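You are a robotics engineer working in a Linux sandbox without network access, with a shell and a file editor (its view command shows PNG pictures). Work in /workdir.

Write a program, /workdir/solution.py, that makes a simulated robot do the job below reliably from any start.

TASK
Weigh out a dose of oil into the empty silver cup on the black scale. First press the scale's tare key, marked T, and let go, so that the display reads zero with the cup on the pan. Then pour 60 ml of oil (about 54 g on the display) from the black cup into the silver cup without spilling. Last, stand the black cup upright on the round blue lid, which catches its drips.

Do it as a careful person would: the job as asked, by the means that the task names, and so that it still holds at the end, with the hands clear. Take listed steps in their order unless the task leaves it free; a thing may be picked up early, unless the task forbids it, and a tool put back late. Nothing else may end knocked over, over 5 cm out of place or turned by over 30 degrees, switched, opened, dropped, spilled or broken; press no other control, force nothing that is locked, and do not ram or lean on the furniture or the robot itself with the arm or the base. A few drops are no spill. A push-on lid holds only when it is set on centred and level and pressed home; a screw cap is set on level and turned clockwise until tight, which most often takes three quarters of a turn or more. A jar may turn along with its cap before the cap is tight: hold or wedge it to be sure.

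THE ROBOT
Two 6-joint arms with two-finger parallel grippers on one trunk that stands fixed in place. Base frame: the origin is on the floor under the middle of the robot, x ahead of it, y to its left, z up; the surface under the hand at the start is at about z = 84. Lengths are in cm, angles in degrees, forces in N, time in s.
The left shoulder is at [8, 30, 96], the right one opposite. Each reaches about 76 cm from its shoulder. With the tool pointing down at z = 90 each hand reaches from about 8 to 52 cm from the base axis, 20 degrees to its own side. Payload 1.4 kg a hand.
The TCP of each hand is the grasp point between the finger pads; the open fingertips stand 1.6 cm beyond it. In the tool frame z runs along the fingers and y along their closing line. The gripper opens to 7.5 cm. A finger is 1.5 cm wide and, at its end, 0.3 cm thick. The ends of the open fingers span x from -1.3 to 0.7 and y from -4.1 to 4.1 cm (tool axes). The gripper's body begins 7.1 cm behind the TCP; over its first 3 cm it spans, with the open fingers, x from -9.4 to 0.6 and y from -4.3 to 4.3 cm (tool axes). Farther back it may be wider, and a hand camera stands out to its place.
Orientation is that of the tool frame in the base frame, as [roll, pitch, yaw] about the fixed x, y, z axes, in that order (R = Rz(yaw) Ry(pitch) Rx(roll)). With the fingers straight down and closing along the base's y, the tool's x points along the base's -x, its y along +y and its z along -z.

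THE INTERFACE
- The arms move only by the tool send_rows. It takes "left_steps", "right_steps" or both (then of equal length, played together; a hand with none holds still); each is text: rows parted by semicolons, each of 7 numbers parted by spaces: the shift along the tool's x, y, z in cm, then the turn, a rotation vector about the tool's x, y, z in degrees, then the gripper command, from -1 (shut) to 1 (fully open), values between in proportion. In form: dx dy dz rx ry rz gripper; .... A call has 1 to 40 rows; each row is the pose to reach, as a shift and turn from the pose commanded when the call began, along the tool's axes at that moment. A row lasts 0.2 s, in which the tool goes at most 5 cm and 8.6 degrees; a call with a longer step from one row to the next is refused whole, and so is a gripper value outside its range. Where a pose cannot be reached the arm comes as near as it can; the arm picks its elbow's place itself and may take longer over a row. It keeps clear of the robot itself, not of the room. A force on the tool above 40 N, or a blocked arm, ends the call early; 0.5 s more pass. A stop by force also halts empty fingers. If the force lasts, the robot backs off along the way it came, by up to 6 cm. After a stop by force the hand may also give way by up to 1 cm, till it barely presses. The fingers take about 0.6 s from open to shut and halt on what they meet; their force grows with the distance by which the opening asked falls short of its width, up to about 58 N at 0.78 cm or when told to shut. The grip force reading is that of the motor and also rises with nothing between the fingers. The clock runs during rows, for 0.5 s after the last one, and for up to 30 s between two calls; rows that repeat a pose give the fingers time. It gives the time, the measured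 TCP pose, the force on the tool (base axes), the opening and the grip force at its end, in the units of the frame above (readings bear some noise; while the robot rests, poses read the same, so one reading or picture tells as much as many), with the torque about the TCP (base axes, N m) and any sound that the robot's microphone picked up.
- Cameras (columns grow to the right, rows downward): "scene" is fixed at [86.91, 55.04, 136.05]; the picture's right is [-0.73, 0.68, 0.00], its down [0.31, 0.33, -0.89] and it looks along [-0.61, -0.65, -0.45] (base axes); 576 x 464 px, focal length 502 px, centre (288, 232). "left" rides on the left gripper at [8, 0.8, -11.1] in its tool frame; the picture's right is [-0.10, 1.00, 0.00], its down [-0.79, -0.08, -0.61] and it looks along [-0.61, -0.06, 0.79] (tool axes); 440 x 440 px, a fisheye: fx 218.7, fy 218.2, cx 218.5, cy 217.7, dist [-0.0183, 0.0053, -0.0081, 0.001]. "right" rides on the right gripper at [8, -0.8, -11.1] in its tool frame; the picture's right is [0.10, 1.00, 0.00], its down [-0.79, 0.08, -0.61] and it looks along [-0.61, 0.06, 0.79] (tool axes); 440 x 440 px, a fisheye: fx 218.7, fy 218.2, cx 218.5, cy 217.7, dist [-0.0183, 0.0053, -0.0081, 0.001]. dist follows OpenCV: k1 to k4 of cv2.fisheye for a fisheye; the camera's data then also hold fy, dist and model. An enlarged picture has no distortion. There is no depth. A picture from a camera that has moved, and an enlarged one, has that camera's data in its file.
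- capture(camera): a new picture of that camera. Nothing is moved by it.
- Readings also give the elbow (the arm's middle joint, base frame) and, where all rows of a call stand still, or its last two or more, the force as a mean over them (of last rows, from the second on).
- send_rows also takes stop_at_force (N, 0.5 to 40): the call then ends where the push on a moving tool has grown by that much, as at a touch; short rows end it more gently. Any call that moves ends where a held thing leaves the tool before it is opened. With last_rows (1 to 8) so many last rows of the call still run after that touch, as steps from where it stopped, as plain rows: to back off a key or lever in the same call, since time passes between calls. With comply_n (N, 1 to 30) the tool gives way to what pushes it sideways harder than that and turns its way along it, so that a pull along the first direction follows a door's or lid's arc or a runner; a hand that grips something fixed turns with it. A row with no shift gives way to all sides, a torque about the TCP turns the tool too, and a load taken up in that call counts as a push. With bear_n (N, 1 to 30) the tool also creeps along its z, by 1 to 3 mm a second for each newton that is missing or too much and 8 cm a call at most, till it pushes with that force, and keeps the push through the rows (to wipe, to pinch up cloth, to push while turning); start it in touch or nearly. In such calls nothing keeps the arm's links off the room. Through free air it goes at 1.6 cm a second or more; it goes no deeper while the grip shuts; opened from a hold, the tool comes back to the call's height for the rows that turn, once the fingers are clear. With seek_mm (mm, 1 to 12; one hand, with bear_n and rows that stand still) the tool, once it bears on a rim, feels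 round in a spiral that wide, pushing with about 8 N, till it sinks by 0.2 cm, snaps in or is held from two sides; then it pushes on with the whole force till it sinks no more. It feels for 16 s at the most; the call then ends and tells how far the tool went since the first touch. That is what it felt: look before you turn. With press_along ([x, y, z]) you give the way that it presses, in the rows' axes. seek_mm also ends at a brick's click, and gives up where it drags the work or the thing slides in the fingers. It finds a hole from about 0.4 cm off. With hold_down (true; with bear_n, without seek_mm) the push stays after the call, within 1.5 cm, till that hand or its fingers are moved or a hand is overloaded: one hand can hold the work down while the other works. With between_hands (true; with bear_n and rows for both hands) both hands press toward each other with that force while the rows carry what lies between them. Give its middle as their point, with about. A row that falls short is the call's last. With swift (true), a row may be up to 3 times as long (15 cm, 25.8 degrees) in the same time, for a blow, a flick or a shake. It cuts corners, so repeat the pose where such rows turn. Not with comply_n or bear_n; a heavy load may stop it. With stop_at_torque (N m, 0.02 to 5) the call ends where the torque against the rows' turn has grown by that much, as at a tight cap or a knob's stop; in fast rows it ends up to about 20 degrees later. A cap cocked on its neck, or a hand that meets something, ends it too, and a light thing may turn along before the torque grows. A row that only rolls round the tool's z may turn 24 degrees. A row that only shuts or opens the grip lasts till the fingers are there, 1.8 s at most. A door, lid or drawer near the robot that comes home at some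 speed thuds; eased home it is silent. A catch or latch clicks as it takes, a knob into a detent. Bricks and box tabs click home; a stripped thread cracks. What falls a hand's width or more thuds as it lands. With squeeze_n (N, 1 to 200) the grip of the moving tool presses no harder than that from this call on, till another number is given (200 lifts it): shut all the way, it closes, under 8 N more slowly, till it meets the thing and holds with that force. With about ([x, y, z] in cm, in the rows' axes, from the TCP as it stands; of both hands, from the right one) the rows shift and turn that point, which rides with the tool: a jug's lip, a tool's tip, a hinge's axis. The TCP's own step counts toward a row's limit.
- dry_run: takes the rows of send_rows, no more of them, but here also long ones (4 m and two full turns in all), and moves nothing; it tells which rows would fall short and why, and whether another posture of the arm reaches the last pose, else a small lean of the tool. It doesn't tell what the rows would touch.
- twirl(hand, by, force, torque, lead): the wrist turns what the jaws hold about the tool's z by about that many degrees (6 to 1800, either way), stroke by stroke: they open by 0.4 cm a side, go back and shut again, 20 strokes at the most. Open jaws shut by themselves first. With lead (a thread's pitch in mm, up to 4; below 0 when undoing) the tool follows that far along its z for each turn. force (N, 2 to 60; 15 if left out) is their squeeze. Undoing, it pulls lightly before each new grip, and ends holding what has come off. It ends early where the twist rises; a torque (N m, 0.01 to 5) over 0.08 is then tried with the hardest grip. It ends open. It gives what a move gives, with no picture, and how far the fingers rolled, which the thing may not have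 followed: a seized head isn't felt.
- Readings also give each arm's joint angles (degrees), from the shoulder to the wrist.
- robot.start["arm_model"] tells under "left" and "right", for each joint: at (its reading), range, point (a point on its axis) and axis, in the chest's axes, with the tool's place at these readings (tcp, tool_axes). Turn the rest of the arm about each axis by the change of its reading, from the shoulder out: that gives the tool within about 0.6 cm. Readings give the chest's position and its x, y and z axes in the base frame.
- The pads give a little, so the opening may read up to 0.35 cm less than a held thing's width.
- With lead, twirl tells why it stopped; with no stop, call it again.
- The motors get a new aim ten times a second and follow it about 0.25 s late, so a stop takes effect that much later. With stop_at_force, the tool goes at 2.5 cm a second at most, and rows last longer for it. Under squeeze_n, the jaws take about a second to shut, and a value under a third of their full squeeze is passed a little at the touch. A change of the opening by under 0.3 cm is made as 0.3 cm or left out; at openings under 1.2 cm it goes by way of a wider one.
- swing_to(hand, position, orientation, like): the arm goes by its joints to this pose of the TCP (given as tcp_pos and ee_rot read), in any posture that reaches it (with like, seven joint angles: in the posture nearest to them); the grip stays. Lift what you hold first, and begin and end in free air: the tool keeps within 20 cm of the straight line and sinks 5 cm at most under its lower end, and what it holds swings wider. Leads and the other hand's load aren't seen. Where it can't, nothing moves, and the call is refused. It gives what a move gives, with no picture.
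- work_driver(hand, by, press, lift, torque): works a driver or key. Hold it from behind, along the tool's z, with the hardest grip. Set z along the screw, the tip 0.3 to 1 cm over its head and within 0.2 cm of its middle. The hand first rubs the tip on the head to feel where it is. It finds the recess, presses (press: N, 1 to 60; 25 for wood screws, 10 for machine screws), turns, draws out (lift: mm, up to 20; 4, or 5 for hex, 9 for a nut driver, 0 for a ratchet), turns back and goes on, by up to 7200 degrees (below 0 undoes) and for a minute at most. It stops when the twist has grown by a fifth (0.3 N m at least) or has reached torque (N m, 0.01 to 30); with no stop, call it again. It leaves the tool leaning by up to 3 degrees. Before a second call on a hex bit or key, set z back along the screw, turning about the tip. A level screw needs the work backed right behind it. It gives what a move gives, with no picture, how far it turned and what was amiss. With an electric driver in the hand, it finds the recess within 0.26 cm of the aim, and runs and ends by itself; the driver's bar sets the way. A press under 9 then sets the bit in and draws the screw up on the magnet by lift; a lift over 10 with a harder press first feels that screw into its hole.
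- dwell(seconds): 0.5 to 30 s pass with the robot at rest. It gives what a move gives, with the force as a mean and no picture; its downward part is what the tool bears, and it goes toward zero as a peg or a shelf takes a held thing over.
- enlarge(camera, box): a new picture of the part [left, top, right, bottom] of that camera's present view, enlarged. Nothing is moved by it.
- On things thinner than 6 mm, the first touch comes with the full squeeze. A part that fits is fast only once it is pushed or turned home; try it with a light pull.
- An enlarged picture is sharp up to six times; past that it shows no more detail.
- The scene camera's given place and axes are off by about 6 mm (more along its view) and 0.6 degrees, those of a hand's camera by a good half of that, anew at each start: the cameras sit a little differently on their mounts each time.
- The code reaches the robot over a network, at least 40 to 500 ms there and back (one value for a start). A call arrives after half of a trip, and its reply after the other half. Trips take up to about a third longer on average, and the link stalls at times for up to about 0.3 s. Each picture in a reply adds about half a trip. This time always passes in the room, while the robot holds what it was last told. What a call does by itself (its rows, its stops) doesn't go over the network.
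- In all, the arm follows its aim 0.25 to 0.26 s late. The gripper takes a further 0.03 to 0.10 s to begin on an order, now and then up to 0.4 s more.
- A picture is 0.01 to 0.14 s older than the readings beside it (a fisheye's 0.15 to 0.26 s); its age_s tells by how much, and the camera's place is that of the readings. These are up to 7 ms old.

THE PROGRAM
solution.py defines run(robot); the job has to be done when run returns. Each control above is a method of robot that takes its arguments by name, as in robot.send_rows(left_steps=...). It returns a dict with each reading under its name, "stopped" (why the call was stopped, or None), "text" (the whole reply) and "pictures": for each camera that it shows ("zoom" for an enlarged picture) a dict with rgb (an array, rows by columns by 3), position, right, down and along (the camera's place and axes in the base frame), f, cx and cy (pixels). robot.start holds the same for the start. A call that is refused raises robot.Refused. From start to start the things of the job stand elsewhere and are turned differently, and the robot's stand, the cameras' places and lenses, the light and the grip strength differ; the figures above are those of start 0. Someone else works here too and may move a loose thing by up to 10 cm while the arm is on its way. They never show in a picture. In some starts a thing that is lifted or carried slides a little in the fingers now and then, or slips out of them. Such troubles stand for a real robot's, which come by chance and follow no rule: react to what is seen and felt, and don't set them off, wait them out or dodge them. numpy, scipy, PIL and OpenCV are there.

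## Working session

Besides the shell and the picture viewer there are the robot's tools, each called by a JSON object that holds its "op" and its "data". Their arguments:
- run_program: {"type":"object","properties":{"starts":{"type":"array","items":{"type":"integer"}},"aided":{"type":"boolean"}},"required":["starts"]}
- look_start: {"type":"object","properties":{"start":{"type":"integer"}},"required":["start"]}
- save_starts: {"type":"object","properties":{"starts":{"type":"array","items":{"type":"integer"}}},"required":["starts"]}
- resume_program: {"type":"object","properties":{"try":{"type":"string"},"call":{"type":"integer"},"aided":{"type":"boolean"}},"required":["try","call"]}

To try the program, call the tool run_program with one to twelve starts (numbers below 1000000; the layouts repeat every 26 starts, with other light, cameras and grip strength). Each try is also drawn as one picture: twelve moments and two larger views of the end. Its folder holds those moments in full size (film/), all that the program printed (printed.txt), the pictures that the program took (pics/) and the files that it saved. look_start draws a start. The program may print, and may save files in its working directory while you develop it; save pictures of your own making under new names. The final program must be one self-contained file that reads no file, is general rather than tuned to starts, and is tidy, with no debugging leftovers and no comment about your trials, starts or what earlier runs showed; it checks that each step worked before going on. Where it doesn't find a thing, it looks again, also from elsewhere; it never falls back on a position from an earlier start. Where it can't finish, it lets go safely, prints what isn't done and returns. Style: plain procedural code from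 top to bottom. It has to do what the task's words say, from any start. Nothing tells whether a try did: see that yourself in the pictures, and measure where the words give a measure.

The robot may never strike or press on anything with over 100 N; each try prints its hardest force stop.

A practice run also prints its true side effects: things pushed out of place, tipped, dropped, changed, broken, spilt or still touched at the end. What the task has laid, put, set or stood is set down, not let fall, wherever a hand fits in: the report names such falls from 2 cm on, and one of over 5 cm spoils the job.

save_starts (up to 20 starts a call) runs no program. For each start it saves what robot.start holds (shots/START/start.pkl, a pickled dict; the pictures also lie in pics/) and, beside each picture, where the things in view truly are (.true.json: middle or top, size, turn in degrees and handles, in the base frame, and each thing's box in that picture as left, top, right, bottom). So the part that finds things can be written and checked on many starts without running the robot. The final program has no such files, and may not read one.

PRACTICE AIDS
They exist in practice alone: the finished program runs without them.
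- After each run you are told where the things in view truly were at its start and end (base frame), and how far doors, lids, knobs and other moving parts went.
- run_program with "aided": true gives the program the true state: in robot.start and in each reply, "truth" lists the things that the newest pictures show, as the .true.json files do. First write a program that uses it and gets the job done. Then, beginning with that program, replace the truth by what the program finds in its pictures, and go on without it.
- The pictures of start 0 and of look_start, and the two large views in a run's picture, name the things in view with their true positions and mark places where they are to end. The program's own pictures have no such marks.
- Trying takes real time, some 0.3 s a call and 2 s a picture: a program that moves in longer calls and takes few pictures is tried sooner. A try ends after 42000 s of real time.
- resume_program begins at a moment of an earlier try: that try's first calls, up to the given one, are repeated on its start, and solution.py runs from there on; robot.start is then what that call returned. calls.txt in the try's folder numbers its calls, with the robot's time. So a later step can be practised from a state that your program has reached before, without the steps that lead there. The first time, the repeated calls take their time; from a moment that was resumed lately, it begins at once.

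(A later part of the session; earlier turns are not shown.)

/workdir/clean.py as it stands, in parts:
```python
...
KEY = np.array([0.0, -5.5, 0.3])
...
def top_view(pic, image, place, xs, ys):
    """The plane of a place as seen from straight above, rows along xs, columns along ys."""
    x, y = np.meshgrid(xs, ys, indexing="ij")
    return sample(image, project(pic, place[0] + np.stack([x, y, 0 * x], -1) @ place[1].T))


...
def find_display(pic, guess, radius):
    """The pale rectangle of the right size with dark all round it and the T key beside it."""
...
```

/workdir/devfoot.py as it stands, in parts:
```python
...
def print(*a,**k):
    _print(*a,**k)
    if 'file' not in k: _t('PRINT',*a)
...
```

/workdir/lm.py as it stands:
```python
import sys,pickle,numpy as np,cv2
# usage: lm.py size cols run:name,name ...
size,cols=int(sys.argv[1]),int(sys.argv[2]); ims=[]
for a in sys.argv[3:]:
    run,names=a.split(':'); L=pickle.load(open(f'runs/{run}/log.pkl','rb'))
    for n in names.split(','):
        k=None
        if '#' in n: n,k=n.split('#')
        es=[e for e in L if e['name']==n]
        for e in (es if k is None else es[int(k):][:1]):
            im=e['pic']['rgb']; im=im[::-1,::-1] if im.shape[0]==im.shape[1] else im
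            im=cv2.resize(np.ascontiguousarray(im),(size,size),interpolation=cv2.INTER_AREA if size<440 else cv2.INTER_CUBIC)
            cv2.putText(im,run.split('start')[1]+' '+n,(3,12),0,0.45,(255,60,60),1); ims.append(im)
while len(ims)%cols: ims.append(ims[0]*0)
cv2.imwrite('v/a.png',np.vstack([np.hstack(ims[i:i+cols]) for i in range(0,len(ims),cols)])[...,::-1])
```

{"op": "run_program", "data": {"starts": [21,40], "aided": true}}

```text
start 21: the program ran to its end; ended at 207 s after 209 calls; force stops 0; side effects: none; picture: runs/011_start21/film.png
truly, at the start (base frame, cm): kitchen scale tare button middle [49.4, -12.5, 85.9], slid to -0.0 (shut 0.0, open 0.2); drip cup middle [45.1, 8.6, 88.0], turned -168.0 degrees; oil cup middle [59.8, -7.0, 89.3], turned 0.0 degrees; grease tub lid middle [65.0, 14.0, 84.6], turned 0.0 degrees; drill chart middle [49.0, 25.0, 84.0], its own corners [[42.2, 14.1, 84.0], [56.9, 14.9, 84.0], [55.8, 35.9, 84.0], [41.1, 35.1, 84.0]], 100% lying open; route card pasted on hardboard middle [65.0, -31.0, 84.2], turned -86.0 degrees; inspection bench middle drawer middle [55.0, 35.0, 68.2], slid to 0.0 (shut 0.0, open 38.0); counting scale middle [58.0, -7.0, 84.9], turned -90.0 degrees; test report middle [49.5, -58.0, 84.0], its own corners [[41.7, -68.2, 84.0], [56.5, -68.8, 84.0], [57.3, -47.8, 84.0], [42.5, -47.2, 84.0]], 100% lying open; route card pasted on hardboard middle [65.0, -47.0, 84.2], turned -86.0 degrees; inspection bench right drawer middle [55.0, -12.0, 68.2], slid to 0.0 (shut 0.0, open 38.0); clutch tester lever middle [71.0, 23.6, 95.4], turned to -0.0 degrees (shut 0.0, open 70.0); rubber stamp middle [80.0, -31.0, 87.9], turned -90.0 degrees; ink pad middle [82.0, -45.0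, 84.7], turned -90.0 degrees
truly, at the end (base frame, cm): kitchen scale tare button middle [49.4, -12.5, 85.9], slid to -0.0 (shut 0.0, open 0.2); drip cup middle [64.0, 13.6, 89.2], turned -175.0 degrees; oil cup middle [59.8, -7.0, 89.3], turned 0.0 degrees; grease tub lid middle [65.0, 14.0, 84.6], turned 0.0 degrees; drill chart middle [49.0, 25.0, 84.0], its own corners [[42.2, 14.1, 84.0], [56.9, 14.9, 84.0], [55.8, 35.9, 84.0], [41.1, 35.1, 84.0]], 100% lying open; counting scale middle [58.0, -7.0, 84.9], turned -90.0 degrees; clutch tester lever middle [71.0, 23.6, 95.4], turned to -0.0 degrees (shut 0.0, open 70.0); inspection bench middle drawer middle [55.0, 35.0, 68.2], slid to 0.0 (shut 0.0, open 38.0); route card pasted on hardboard middle [65.0, -31.0, 84.2], turned -86.0 degrees
truly, parts that move: kitchen scale tare button slides from 0 (shut) to 2 (open) mm: -0 at the start, -0 to 0.2 on the way, -0 at the end; inspection bench middle drawer slides from 0 (shut) to 380 (open) mm: 0 at the start, 0 to 0 on the way, 0 at the end; inspection bench right drawer slides from 0 (shut) to 380 (open) mm: 0 at the start, 0 to 0 on the way, 0 at the end; clutch tester lever turns from 0 (shut) to 70 (open) degrees: -0 at the start, -0 to -0 on the way, -0 at the end
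The display reads 53 g.
Done.

start 40: the program ran to its end; ended at 203 s after 182 calls; force stops 0; side effects: none; picture: runs/011_start40/film.png
truly, at the start (base frame, cm): kitchen scale tare button middle [49.4, -17.5, 85.9], slid to -0.0 (shut 0.0, open 0.2); drip cup middle [42.2, 2.7, 88.0], turned -93.0 degrees; oil cup middle [59.8, -12.0, 89.3], turned 0.0 degrees; grease tub lid middle [65.0, 9.0, 84.6], turned 0.0 degrees; drill chart middle [49.0, 20.0, 84.0], its own corners [[42.2, 9.1, 84.0], [56.9, 9.9, 84.0], [55.8, 30.9, 84.0], [41.1, 30.1, 84.0]], 100% lying open; inspection bench middle drawer middle [55.0, 30.0, 68.2], slid to 0.0 (shut 0.0, open 38.0); counting scale middle [58.0, -12.0, 84.9], turned -90.0 degrees; route card pasted on hardboard middle [65.0, -36.0, 84.2], turned -86.0 degrees; inspection bench right drawer middle [55.0, -17.0, 68.2], slid to 0.0 (shut 0.0, open 38.0); route card pasted on hardboard middle [65.0, -52.0, 84.2], turned -86.0 degrees; clutch tester lever middle [71.0, 18.6, 95.4], turned to -0.0 degrees (shut 0.0, open 70.0); test report middle [49.5, -63.0, 84.0], its own corners [[41.7, -73.2, 84.0], [56.5, -73.8, 84.0], [57.3, -52.8, 84.0], [42.5, -52.2, 84.0]], 100% lying open; rubber stamp middle [80.0, -36.0, 87.9], turned -90.0 degrees
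truly, at the end (base frame, cm): kitchen scale tare button middle [49.4, -17.5, 85.9], slid to -0.0 (shut 0.0, open 0.2); drip cup middle [42.6, 3.2, 88.0], turned -86.0 degrees; oil cup middle [62.2, -15.8, 89.3], turned -14.0 degrees; grease tub lid middle [65.0, 9.0, 84.6], turned 0.0 degrees; drill chart middle [49.0, 20.0, 84.0], its own corners [[42.2, 9.1, 84.0], [56.9, 9.9, 84.0], [55.8, 30.9, 84.0], [41.1, 30.1, 84.0]], 100% lying open; counting scale middle [58.0, -12.0, 84.9], turned -90.0 degrees; clutch tester lever middle [71.0, 18.6, 95.4], turned to -0.0 degrees (shut 0.0, open 70.0); inspection bench right drawer middle [55.0, -17.0, 68.2], slid to 0.0 (shut 0.0, open 38.0); inspection bench middle drawer middle [55.0, 30.0, 68.2], slid to 0.0 (shut 0.0, open 38.0)
truly, parts that move: kitchen scale tare button slides from 0 (shut) to 2 (open) mm: -0 at the start, -0 to -0 on the way, -0 at the end; inspection bench middle drawer slides from 0 (shut) to 380 (open) mm: 0 at the start, 0 to 0 on the way, 0 at the end; inspection bench right drawer slides from 0 (shut) to 380 (open) mm: 0 at the start, 0 to 0 on the way, 0 at the end; clutch tester lever turns from 0 (shut) to 70 (open) degrees: -0 at the start, -0 to -0 on the way, -0 at the end
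pour: the left camera does not see the display
pour: the silver cup is no longer under the lip
pour: the left camera does not see the display
pour: cannot read the display
Not done: pouring 54 g of oil, standing the black cup on the lid
```

```bash
cd /workdir && echo 21; grep GRAMS runs/011_start21/trace.txt | awk '{printf "%s:%s@%s ",$1,$3,$NF}'; echo; echo 40; grep -E "find|PRINT|STOP|TEXT|HOLD|track|GRAMS" runs/011_start40/trace.txt | cut -c1-100 | awk '$1>35' | head -90
```

```text
21
23.6:0@0.75 25.8:0@0.75 63.8:0@5.5 65.9:0@5.5 71.9:0@25.0 73.9:0@27.4 76.0:0@29.9 78.1:0@32.4 80.1:0@34.7 82.1:0@37.2 84.1:0@39.7 86.1:0@42.1 88.1:0@44.6 90.1:2@47.0 92.4:8@49.7 94.6:15@52.0 96.9:22@54.6 99.2:30@56.9 101.3:35@56.9 103.5:37@56.9 105.7:38@57.0 107.8:39@57.0 110.0:37@57.0 112.2:37@57.0 114.4:38@59.2 116.6:39@59.2 118.7:41@59.2 120.9:41@59.2 123.0:43@61.1 125.1:46@61.1 127.3:47@61.1 129.4:48@61.1 131.6:49@61.1 133.8:50@61.1 135.9:50@61.1 137.8:50@61.6 139.9:51@61.6 142.1:51@61.6 143.9:52@62.1 146.1:53@62.1 148.3:53@62.1 153.7:53@26.6 155.8:53@26.6 157.7:53@26.5 159.6:53@26.5 161.5:53@26.6 163.5:53@26.5 165.4:53@26.5 167.3:53@26.5 167.3:53@26.5 169.7:53@26.5 
40
  36.2   find cup r 4 seen 0.84 42.7 2.7 87.0 | d -0.1 0.1 0.2 | lean 0.6 1.9 0.1
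  42.9   HOLD -0.19 -0.02 1.95 | -0.0 -0.2 -0.1
  42.9   HOLD -0.17 -0.28 1.78 | 0.0 0.3 -0.0
  58.2   find mouth r 4 seen 0.57 63.1 -14.3 91.4 | d 4.1 -0.3 -0.7 | lean 0.3 0.5 0.0
  63.4   find display None
  70.6 PRINT pour: the left camera does not see the display
  74.9   find mouth r 4 seen 0.82 64.1 -15.2 91.5 | d 1.0 -0.9 0.0 | lean -0.0 0.1 -0.0
  79.5   find display 49.2 -13.4 86.4 | -0.1 -1.4 -3.6
  79.5   GRAMS 0 pic 18 0.97 0.76 tilt 0.3
  81.4   GRAMS 0 pic 19 0.97 0.76 tilt 0.3
  85.5   GRAMS 4 pic 20 0.96 0.62 tilt 24.2
  85.5   track seen 0.12 64.1 -15.2 91.3
  93.0 PRINT pour: the silver cup is no longer under the lip
  97.1   find mouth r 4 seen 0.94 62.6 -15.5 92.2 | d -1.5 -0.3 0.7 | lean 1.2 1.0 -0.0
 102.5   find display None
 108.8 PRINT pour: the left camera does not see the display
 112.0   find mouth r 4 seen 0.85 63.3 -16.3 92.0 | d 0.7 -0.7 -0.2 | lean 0.7 0.5 -0.0
 116.6   find display 49.2 -13.5 86.4 | 0.3 -1.9 -3.3
 116.6   GRAMS 0 pic 27 0.97 0.76 tilt 0.4
 118.4   GRAMS 0 pic 28 0.97 0.76 tilt 0.4
 123.9   GRAMS 0 pic 29 0.96 0.76 tilt 25.1
 123.9   track seen 0.49 63.2 -16.0 91.6
 125.5   GRAMS 0 pic 31 0.96 0.76 tilt 27.4
 125.5   track seen 0.54 63.2 -15.9 91.6
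 127.2   GRAMS 0 pic 33 0.97 0.76 tilt 30.0
 127.2   track seen 0.57 63.2 -15.9 91.6
 128.8   GRAMS 0 pic 35 0.96 0.76 tilt 32.3
 128.8   track seen 0.53 63.2 -15.9 91.7
 130.5   GRAMS 0 pic 37 0.96 0.76 tilt 34.8
 130.5   track seen 0.54 63.2 -15.9 91.7
 132.2   GRAMS 7 pic 39 0.94 0.71 tilt 37.2
 132.2   track seen 0.52 63.2 -15.9 91.7
 133.9   GRAMS 0 pic 42 0.96 0.76 tilt 39.4
 133.9   track seen 0.52 63.2 -15.9 91.7
 135.6   GRAMS 0 pic 44 0.96 0.75 tilt 42.2
 135.6   track seen 0.51 63.2 -15.8 91.7
 137.2   GRAMS 0 pic 46 0.96 0.75 tilt 44.6
 137.2   track seen 0.47 63.2 -15.8 91.7
 138.8   GRAMS 0 pic 48 0.96 0.75 tilt 47.1
 138.8   track seen 0.45 63.2 -15.8 91.7
 140.5   GRAMS 0 pic 50 0.96 0.76 tilt 49.5
 140.5   track seen 0.44 63.2 -15.8 91.7
 142.1   GRAMS 6 pic 52 0.93 0.82 tilt 51.8
 142.1   track seen 0.47 63.2 -15.8 91.6
 143.9   GRAMS 19 pic 55 0.96 0.71 0.94 0.78 tilt 54.5
 143.9   track seen 0.37 63.3 -15.7 91.6
 145.7   GRAMS 21 pic 58 0.95 0.69 0.95 0.60 tilt 57.0
 147.5   GRAMS 27 pic 60 0.95 0.70 0.95 0.71 tilt 57.0
 149.3   GRAMS 29 pic 62 0.95 0.69 0.94 0.77 tilt 57.0
 151.1   GRAMS 30 pic 64 0.96 0.72 0.95 0.76 tilt 57.0
 152.9   GRAMS 31 pic 66 0.96 0.73 0.95 0.58 tilt 57.0
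 154.7   GRAMS 29 pic 68 0.95 0.69 0.94 0.77 tilt 57.0
 156.5   GRAMS 29 pic 70 0.95 0.69 0.95 0.77 tilt 57.0
 156.5   HOLD 0.12 -0.24 4.69 | 0.0 -1.3 0.5
 156.5   track seen 0.38 63.2 -15.7 91.6
 158.8   GRAMS 33 pic 73 0.96 0.73 0.96 0.73 tilt 59.7
 160.7   GRAMS 36 pic 75 0.96 0.73 0.95 0.82 tilt 59.7
 162.5   GRAMS 37 pic 77 0.96 0.73 0.96 0.71 tilt 59.7
 164.3   GRAMS 38 pic 79 0.96 0.73 0.90 0.80 tilt 59.7
 166.1   GRAMS 38 pic 81 0.96 0.73 0.90 0.81 tilt 59.7
 166.1   HOLD -0.12 -0.35 4.77 | 0.0 0.6 -0.3
 166.1   track seen 0.44 63.2 -15.4 91.5
 167.6   GRAMS None pic 84 0.80 0.66 0.88 0.74 0.85 0.64 tilt 62.5
 167.6   GRAMS None pic 85 0.71 0.63 0.87 0.70 0.85 0.73 tilt 62.5
 167.6   GRAMS None pic 86 0.81 0.66 0.78 0.74 0.86 0.83 tilt 62.5
 178.0 PRINT pour: cannot read the display
 202.8 PRINT Not done: pouring 54 g of oil, standing the black cup on the lid
```

```bash
cd /workdir && python3 lm.py 330 4 011_start40:13,14,20,21,39,40,69,71,72,82,83,84; python3 - <<'E'
import pickle
L=pickle.load(open('/workdir/runs/011_start40/log.pkl','rb'))
for k in (12,13,16,21,24,57,70,72,83,84,87):
    print(k,L[k]['who'],L[k]['read']['t'],L[k]['read']['right_gripper_width'],[(t['centre'],t['tilt']) for t in L[k]['truth'] if 'cup' in t['name']])
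E
```

```text
12 look<pick_up_cup<pour 47.3 6.23 [([42.2, 2.7, 88.1], 0), ([59.8, -12.0, 89.3], 0)]
13 look<pick_up_cup<pour 50.4 6.23 [([42.4, 2.9, 97.2], 1), ([59.8, -12.0, 89.3], 0)]
16 look<locate<approach 74.9 6.23 [([59.4, -7.6, 94.7], 1), ([61.5, -13.4, 89.3], 0)]
21 stream 85.5 6.23 [([61.1, -10.4, 96.8], 23), ([61.9, -15.0, 89.3], 0)]
24 look<watch_display<pour 102.5 6.23 [([60.5, -8.5, 95.1], 1), ([62.1, -15.5, 89.3], 0)]
57 look<tilt_to<meter_out 143.9 6.22 [([59.7, -9.8, 94.4], 54), ([62.1, -15.5, 89.3], 0)]
70 read_display<steady_grams<meter_out 156.5 6.22 [([60.0, -9.6, 94.6], 57), ([62.1, -15.5, 89.3], 0)]
72 look<tilt_to<meter_out 156.5 6.22 [([60.0, -9.6, 94.6], 57), ([62.1, -15.5, 89.3], 0)]
83 look<tilt_to<meter_out 166.1 6.22 [([61.0, -12.0, 96.3], 60), ([62.1, -15.5, 89.3], 0)]
84 read_display<steady_grams<meter_out 167.6 6.22 [([60.8, -11.5, 95.6], 62), ([62.1, -15.6, 89.3], 0)]Traceback (most recent call last):
  File "<stdin>", line 4, in <module>
IndexError: list index out of range
```

View /workdir/v/a.png

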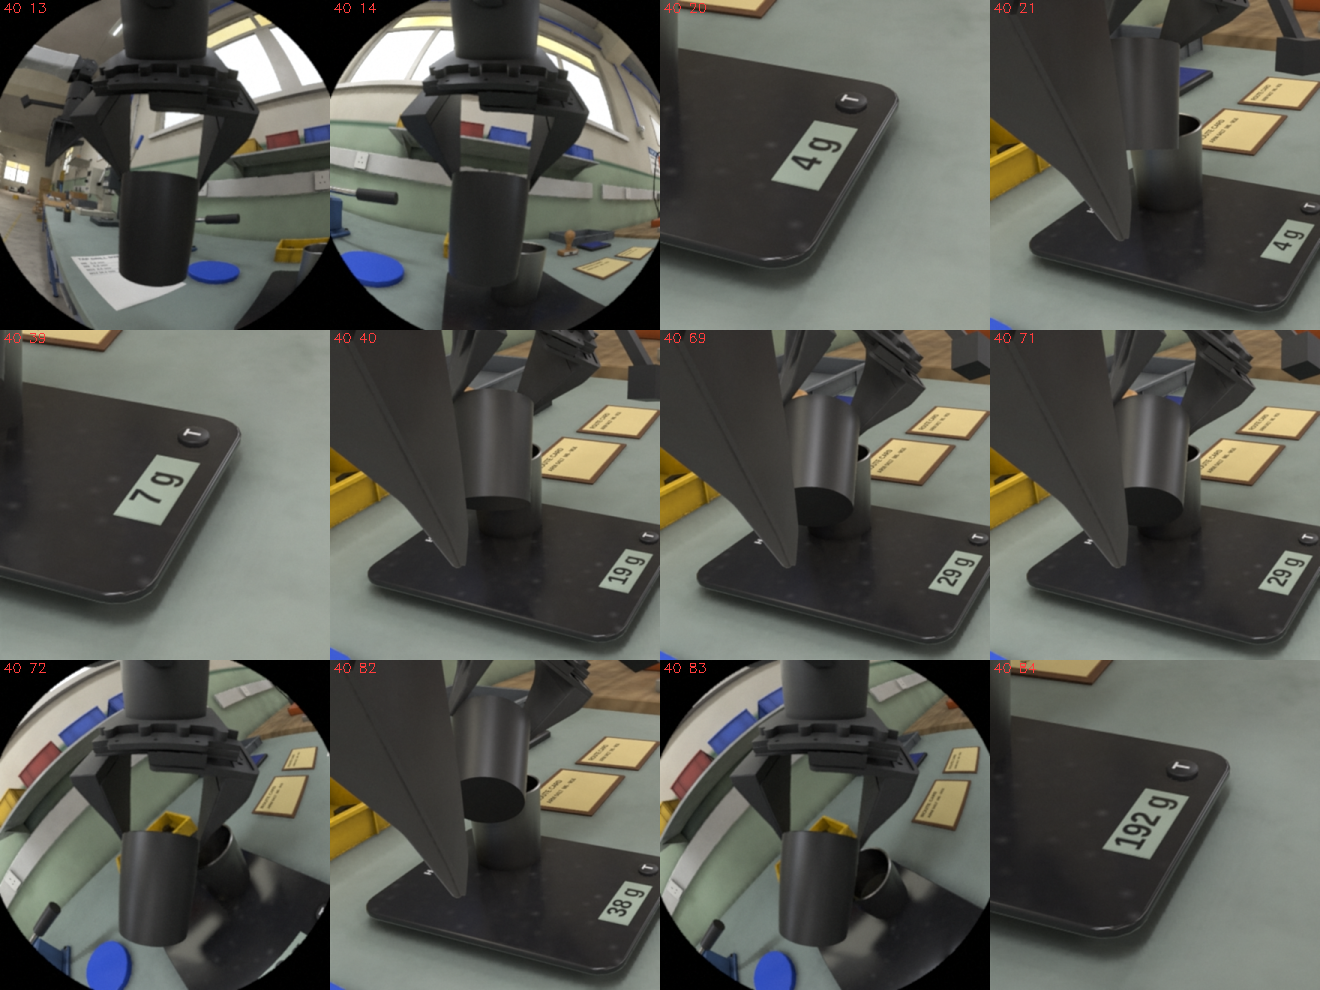

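```bash
cd /workdir && awk '$1>38 && $1<59' runs/011_start40/trace.txt | cut -c1-150; grep follow runs/011_start40/trace.txt | awk '$1>59' | cut -c1-80 | sed -n '1,40p' | awk '{printf "%s:%s(%s) ",$1,$5,$9}'; echo; awk '$1>165' runs/011_start40/trace.txt | cut -c1-150; grep -E "HOLD|follow" runs/011_start21/trace.txt | head -8
```

```text
  38.8 move r 42.6 2.5 89.0 | err 0.18 0.25 0.44 | 0.8 -0.6 0.4 | sag -0.2 -0.1 0.0 | F -4 -2 1 | w 7.48 settle<pick_up_cup<pour
  39.7 move r 42.6 2.5 89.0 | err 0.12 0.19 0.29 | 0.5 -0.4 0.1 | sag -0.0 0.1 0.3 | F -1 -0 1 | w 7.48 settle<pick_up_cup<pour
  40.7 move r 42.6 2.5 89.0 | err 0.08 0.10 0.16 | 0.3 -0.3 -0.0 | sag 0.0 0.2 0.4 | F 0 -0 1 | w 7.48 settle<pick_up_cup<pour
  42.9 send 42.66 2.54 88.99 | sag -0.0 0.1 0.2 | 0.0 -0.3 0.6 | F -1 -1 1 | w 6.22 ([84.0, 92.0], 0) set_fingers<pick_up_cup<pour
  42.9   HOLD -0.19 -0.02 1.95 | -0.0 -0.2 -0.1
  42.9   pic 11 right look<pick_up_cup<pour
  42.9   follow 2.0 seen 0.70 d -0.04 0.27 0.16 | 0.1 0.6 -0.6
  42.9   HOLD -0.17 -0.28 1.78 | 0.0 0.3 -0.0
  45.0 move r 42.7 2.5 92.0 | err -0.73 -0.68 -2.69 | -2.6 2.9 -0.0 | sag -0.7 -0.6 -2.5 | F -0 1 -5 | w 6.22 settle<pick_up_cup<pour
  47.3 move r 42.7 2.5 92.0 | err 0.08 0.08 0.17 | -0.1 0.3 0.1 | sag -0.7 -0.5 -2.3 | F 1 0 0 | w 6.23 settle<pick_up_cup<pour
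  47.3   pic 12 right look<pick_up_cup<pour
  47.3   follow 2.0 seen 0.38 d -0.60 -0.01 -1.11 | -0.6 -4.4 0.5
  50.4 move r 42.7 2.6 102.0 | err 0.23 0.15 -0.67 | -0.5 0.5 0.0 | sag -0.4 -0.3 -3.0 | F 1 -1 -5 | w 6.23 rise<pick_up_cup<pour
  50.4   pic 13 right look<pick_up_cup<pour
  50.4   follow 2.0 seen 0.30 d 0.25 -0.16 -0.46 | 2.3 10.7 0.3
  55.9 move r 55.3 -7.3 100.0 | err -0.16 0.47 1.50 | 1.6 -0.7 1.1 | sag -0.6 0.1 -1.5 | F -4 -2 -2 | w 6.23 settle<approach<pour
  57.3 move r 55.3 -7.3 100.0 | err 0.09 0.20 0.30 | 0.4 -0.2 -0.2 | sag -0.5 0.3 -1.2 | F -4 -1 -0 | w 6.23 settle<approach<pour
  58.2 move r 55.3 -7.3 100.0 | err 0.07 0.05 -0.05 | 0.4 -0.2 -0.3 | sag -0.4 0.4 -1.2 | F 1 2 1 | w 6.23 settle<approach<pour
  58.2   pic 14 right look<locate<approach
  58.2   follow 2.0 seen 0.46 d -0.38 0.05 -1.09 | -0.0 -0.6 0.2
  58.2   find mouth r 4 seen 0.57 63.1 -14.3 91.4 | d 4.1 -0.3 -0.7 | lean 0.3 0.5 0.0
74.9:0.43(-0.58) 85.5:0.38(-1.95) 97.1:0.42(-0.63) 112.0:0.42(-0.67) 123.9:0.25(-2.52) 125.5:0.27(-2.11) 127.2:0.29(-1.27) 128.8:0.21(-1.21) 130.5:0.19(-0.98) 132.2:0.24(-0.79) 133.9:0.24(-0.87) 135.6:0.22(-0.57) 137.2:0.23(-0.83) 138.8:0.24(-0.64) 140.5:0.24(-0.41) 142.1:0.20(0.00) 143.9:0.18(0.67) 156.5:0.64(-2.90) 166.1:0.65(-0.09) 
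 166.1   GRAMS 38 pic 81 0.96 0.73 0.90 0.81 tilt 59.7
 166.1   pic 83 right look<tilt_to<meter_out
 166.1   follow 2.0 seen 0.65 d 0.08 0.05 -0.09 | -0.7 1.9 1.4
 166.1   HOLD -0.12 -0.35 4.77 | 0.0 0.6 -0.3
 166.1   track seen 0.44 63.2 -15.4 91.5
 167.6 move r 62.8 -15.4 97.6 | err 0.19 0.39 -0.27 | 0.5 -0.0 1.0 | sag -0.0 0.3 -1.2 | F 14 2 3 | w 6.22 tilt_to<meter_out<pour
 167.6   GRAMS None pic 84 0.80 0.66 0.88 0.74 0.85 0.64 tilt 62.5
 167.6   GRAMS None pic 85 0.71 0.63 0.87 0.70 0.85 0.73 tilt 62.5
 167.6   GRAMS None pic 86 0.81 0.66 0.78 0.74 0.86 0.83 tilt 62.5
 173.6 move r 59.8 -8.8 102.5 | err -0.14 -0.19 -0.75 | 0.1 1.7 -0.2 | sag -0.2 0.1 -2.0 | F 5 3 0 | w 6.22 pour
 178.0 move l 34.0 30.0 106.0 | err 0.33 -0.28 -0.38 | -0.3 0.1 -1.4 | sag 0.3 -0.3 -0.7 | F 2 -0 1 | w 6.22 park<pour
 178.0 PRINT pour: cannot read the display
 183.5 move r 42.9 2.5 102.0 | err 0.03 -0.44 0.04 | -1.2 -0.2 -0.6 | sag -0.1 -0.3 -2.0 | F 4 2 -0 | w 6.22 settle<put_cup_back
 184.7 move r 42.9 2.5 102.0 | err -0.09 -0.12 0.16 | -0.5 -0.5 0.1 | sag -0.2 -0.4 -1.8 | F 2 1 -1 | w 6.22 settle<put_cup_back
 189.1 move r 42.9 2.5 93.0 | err -0.21 -0.01 0.85 | 0.5 -0.8 0.2 | sag -0.5 -0.4 -0.9 | F 0 0 2 | w 6.22 settle<set_down<put_cup_back
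 190.3 move r 42.9 2.5 93.0 | err -0.19 0.01 -0.19 | 0.2 0.3 -0.0 | sag -0.7 -0.4 -1.1 | F -1 -1 0 | w 6.22 settle<set_down<put_cup_back
 191.2 move r 42.9 2.5 93.0 | err -0.18 -0.01 -0.29 | 0.1 0.4 -0.0 | sag -0.8 -0.4 -1.4 | F -2 -2 -0 | w 6.22 settle<set_down<put_cup_back
 192.2 send 42.85 2.70 92.55 | sag -0.7 -0.2 -1.0 | -1.7 2.0 0.4 | F -2 -1 1 | w 6.19 ([84.6, 92.8], 1) set_down<put_cup_back
 193.2 send 42.92 2.68 92.13 | sag -0.6 -0.2 -1.0 | -1.7 2.0 0.3 | F 0 -0 0 | w 6.19 ([84.2, 92.4], 1) set_down<put_cup_back
 194.2 send 42.99 2.77 91.90 | sag -0.5 -0.1 -0.7 | -1.5 1.8 0.4 | F 0 2 2 | w 6.19 ([84.0, 92.2], 2) set_down<put_cup_back
 195.1 send 43.19 2.90 91.88 | sag -0.3 -0.0 -0.2 | -0.7 1.0 0.3 | F -2 0 3 | w 6.19 ([83.9, 92.3], 2) set_down<put_cup_back
 196.1 send 43.31 3.04 91.81 | sag -0.2 0.1 0.2 | -0.3 0.4 0.3 | F -2 -0 3 | w 6.19 ([84.0, 92.2], 1) set_down<put_cup_back
 198.1 send 43.42 3.10 91.67 | sag -0.1 0.2 0.1 | -0.1 0.3 0.3 | F -0 1 2 | w 7.49 ([84.0, 92.0], 0) set_fingers<set_down<put_cup_back
 201.7 move r 38.4 -1.4 102.0 | err -0.01 -0.10 -1.10 | -0.6 0.7 0.0 | sag -0.1 0.1 -1.0 | F 0 -0 -3 | w 7.49 rise<set_down<put_cup_back
 202.8 move r 37.9 -1.9 102.0 | err 0.11 0.01 0.01 | 0.1 -0.2 -0.1 | sag -0.0 0.1 -1.0 | F 0 -0 -3 | w 7.49 rise<put_cup_back
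 202.8 PRINT Not done: pouring 54 g of oil, standing the black cup on the lid
  42.9   HOLD -0.06 -0.03 2.06 | 0.0 0.4 -0.3
  42.9   follow 2.0 seen 0.78 d -0.09 -0.17 -0.18 | 0.3 -1.2 1.3
  42.9   HOLD 0.06 0.16 2.25 | 0.0 -0.4 0.1
  48.4   follow 2.0 seen 0.73 d 0.03 0.03 0.02 | -0.3 -0.4 0.9
  51.1   follow 2.0 seen 0.68 d 0.02 0.04 0.03 | -0.3 -0.7 -0.8
  58.3   follow 2.0 seen 0.77 d 0.09 -0.01 0.04 | -0.7 -1.5 -1.1
  71.9   follow 2.0 seen 0.69 d 0.10 0.01 0.05 | -0.4 -0.6 0.2
  73.9   follow 2.0 seen 0.68 d 0.07 0.02 0.08 | -0.4 -0.9 -0.5
```

```bash
cd /workdir && python3 lm.py 440 3 011_start40:15,17 011_start21:15; cat > t3.py <<'E'
import pickle,sys
exec(open('clean.py').read())
L=pickle.load(open('runs/011_start40/log.pkl','rb'))
_fo=fit_outline
def fit_outline(*a,**k):
    r=_fo(*a,**k); print('  fit',np.round(a[3][0],1),np.round(r[0][0],1),r[1]); return r
_sk=shows_key
def shows_key(pic,image,display):
    across = np.linspace(-0.8, 0.8, 17)
    patch = top_view(pic, image, (display[0] + display[1] @ KEY, display[1]), across, across)
    print('  key',patch[3:-3, 3:-3].max(),np.percentile(patch, 25)); return _sk(pic,image,display)
for k in (15,17):
    print(k,find_display(L[k]['pic'],np.array([49.4,-12,85.]),16))
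E
python3 t3.py
```

```text
  fit [ 49.9 -18.5  83.1] [ 49.6 -16.9  84. ] 0.9916667
  key 92.53821 67.65179
  fit [ 49.  -11.4  86.8] [ 49.  -11.9  86.7] 0.98333335
  key 92.61299 67.219604
  fit [ 49.4 -14.2  85.3] [ 49.2 -13.6  85.7] 0.9916667
  key 92.11631 67.830246
  fit [48.7 -8.8 88.2] [ 48.8 -10.2  87.5] 0.9724037
  key 92.32415 65.75271
  fit [48.4 -5.9 89.8] [48.6 -8.1 88.6] 0.94140345
  key 92.45302 64.09709
15 (array([48.55984684, -8.07736335, 88.63355497]), array([[ 0.99772059,  0.06065941,  0.02956449],
       [-0.05882559,  0.99650048, -0.05938297],
       [-0.03306317,  0.05750847,  0.99779738]]))
  fit [ 49.7 -14.2  85.8] [ 49.2 -13.3  86.5] 0.9916667
  key 125.57701 71.38304
17 (array([ 49.226849  , -13.32227639,  86.48082505]), array([[ 9.98025962e-01,  5.70283874e-02, -2.63047789e-02],
       [-5.70654714e-02,  9.98370220e-01, -6.60657317e-04],
       [ 2.62242317e-02,  2.16044777e-03,  9.99653751e-01]]))
```

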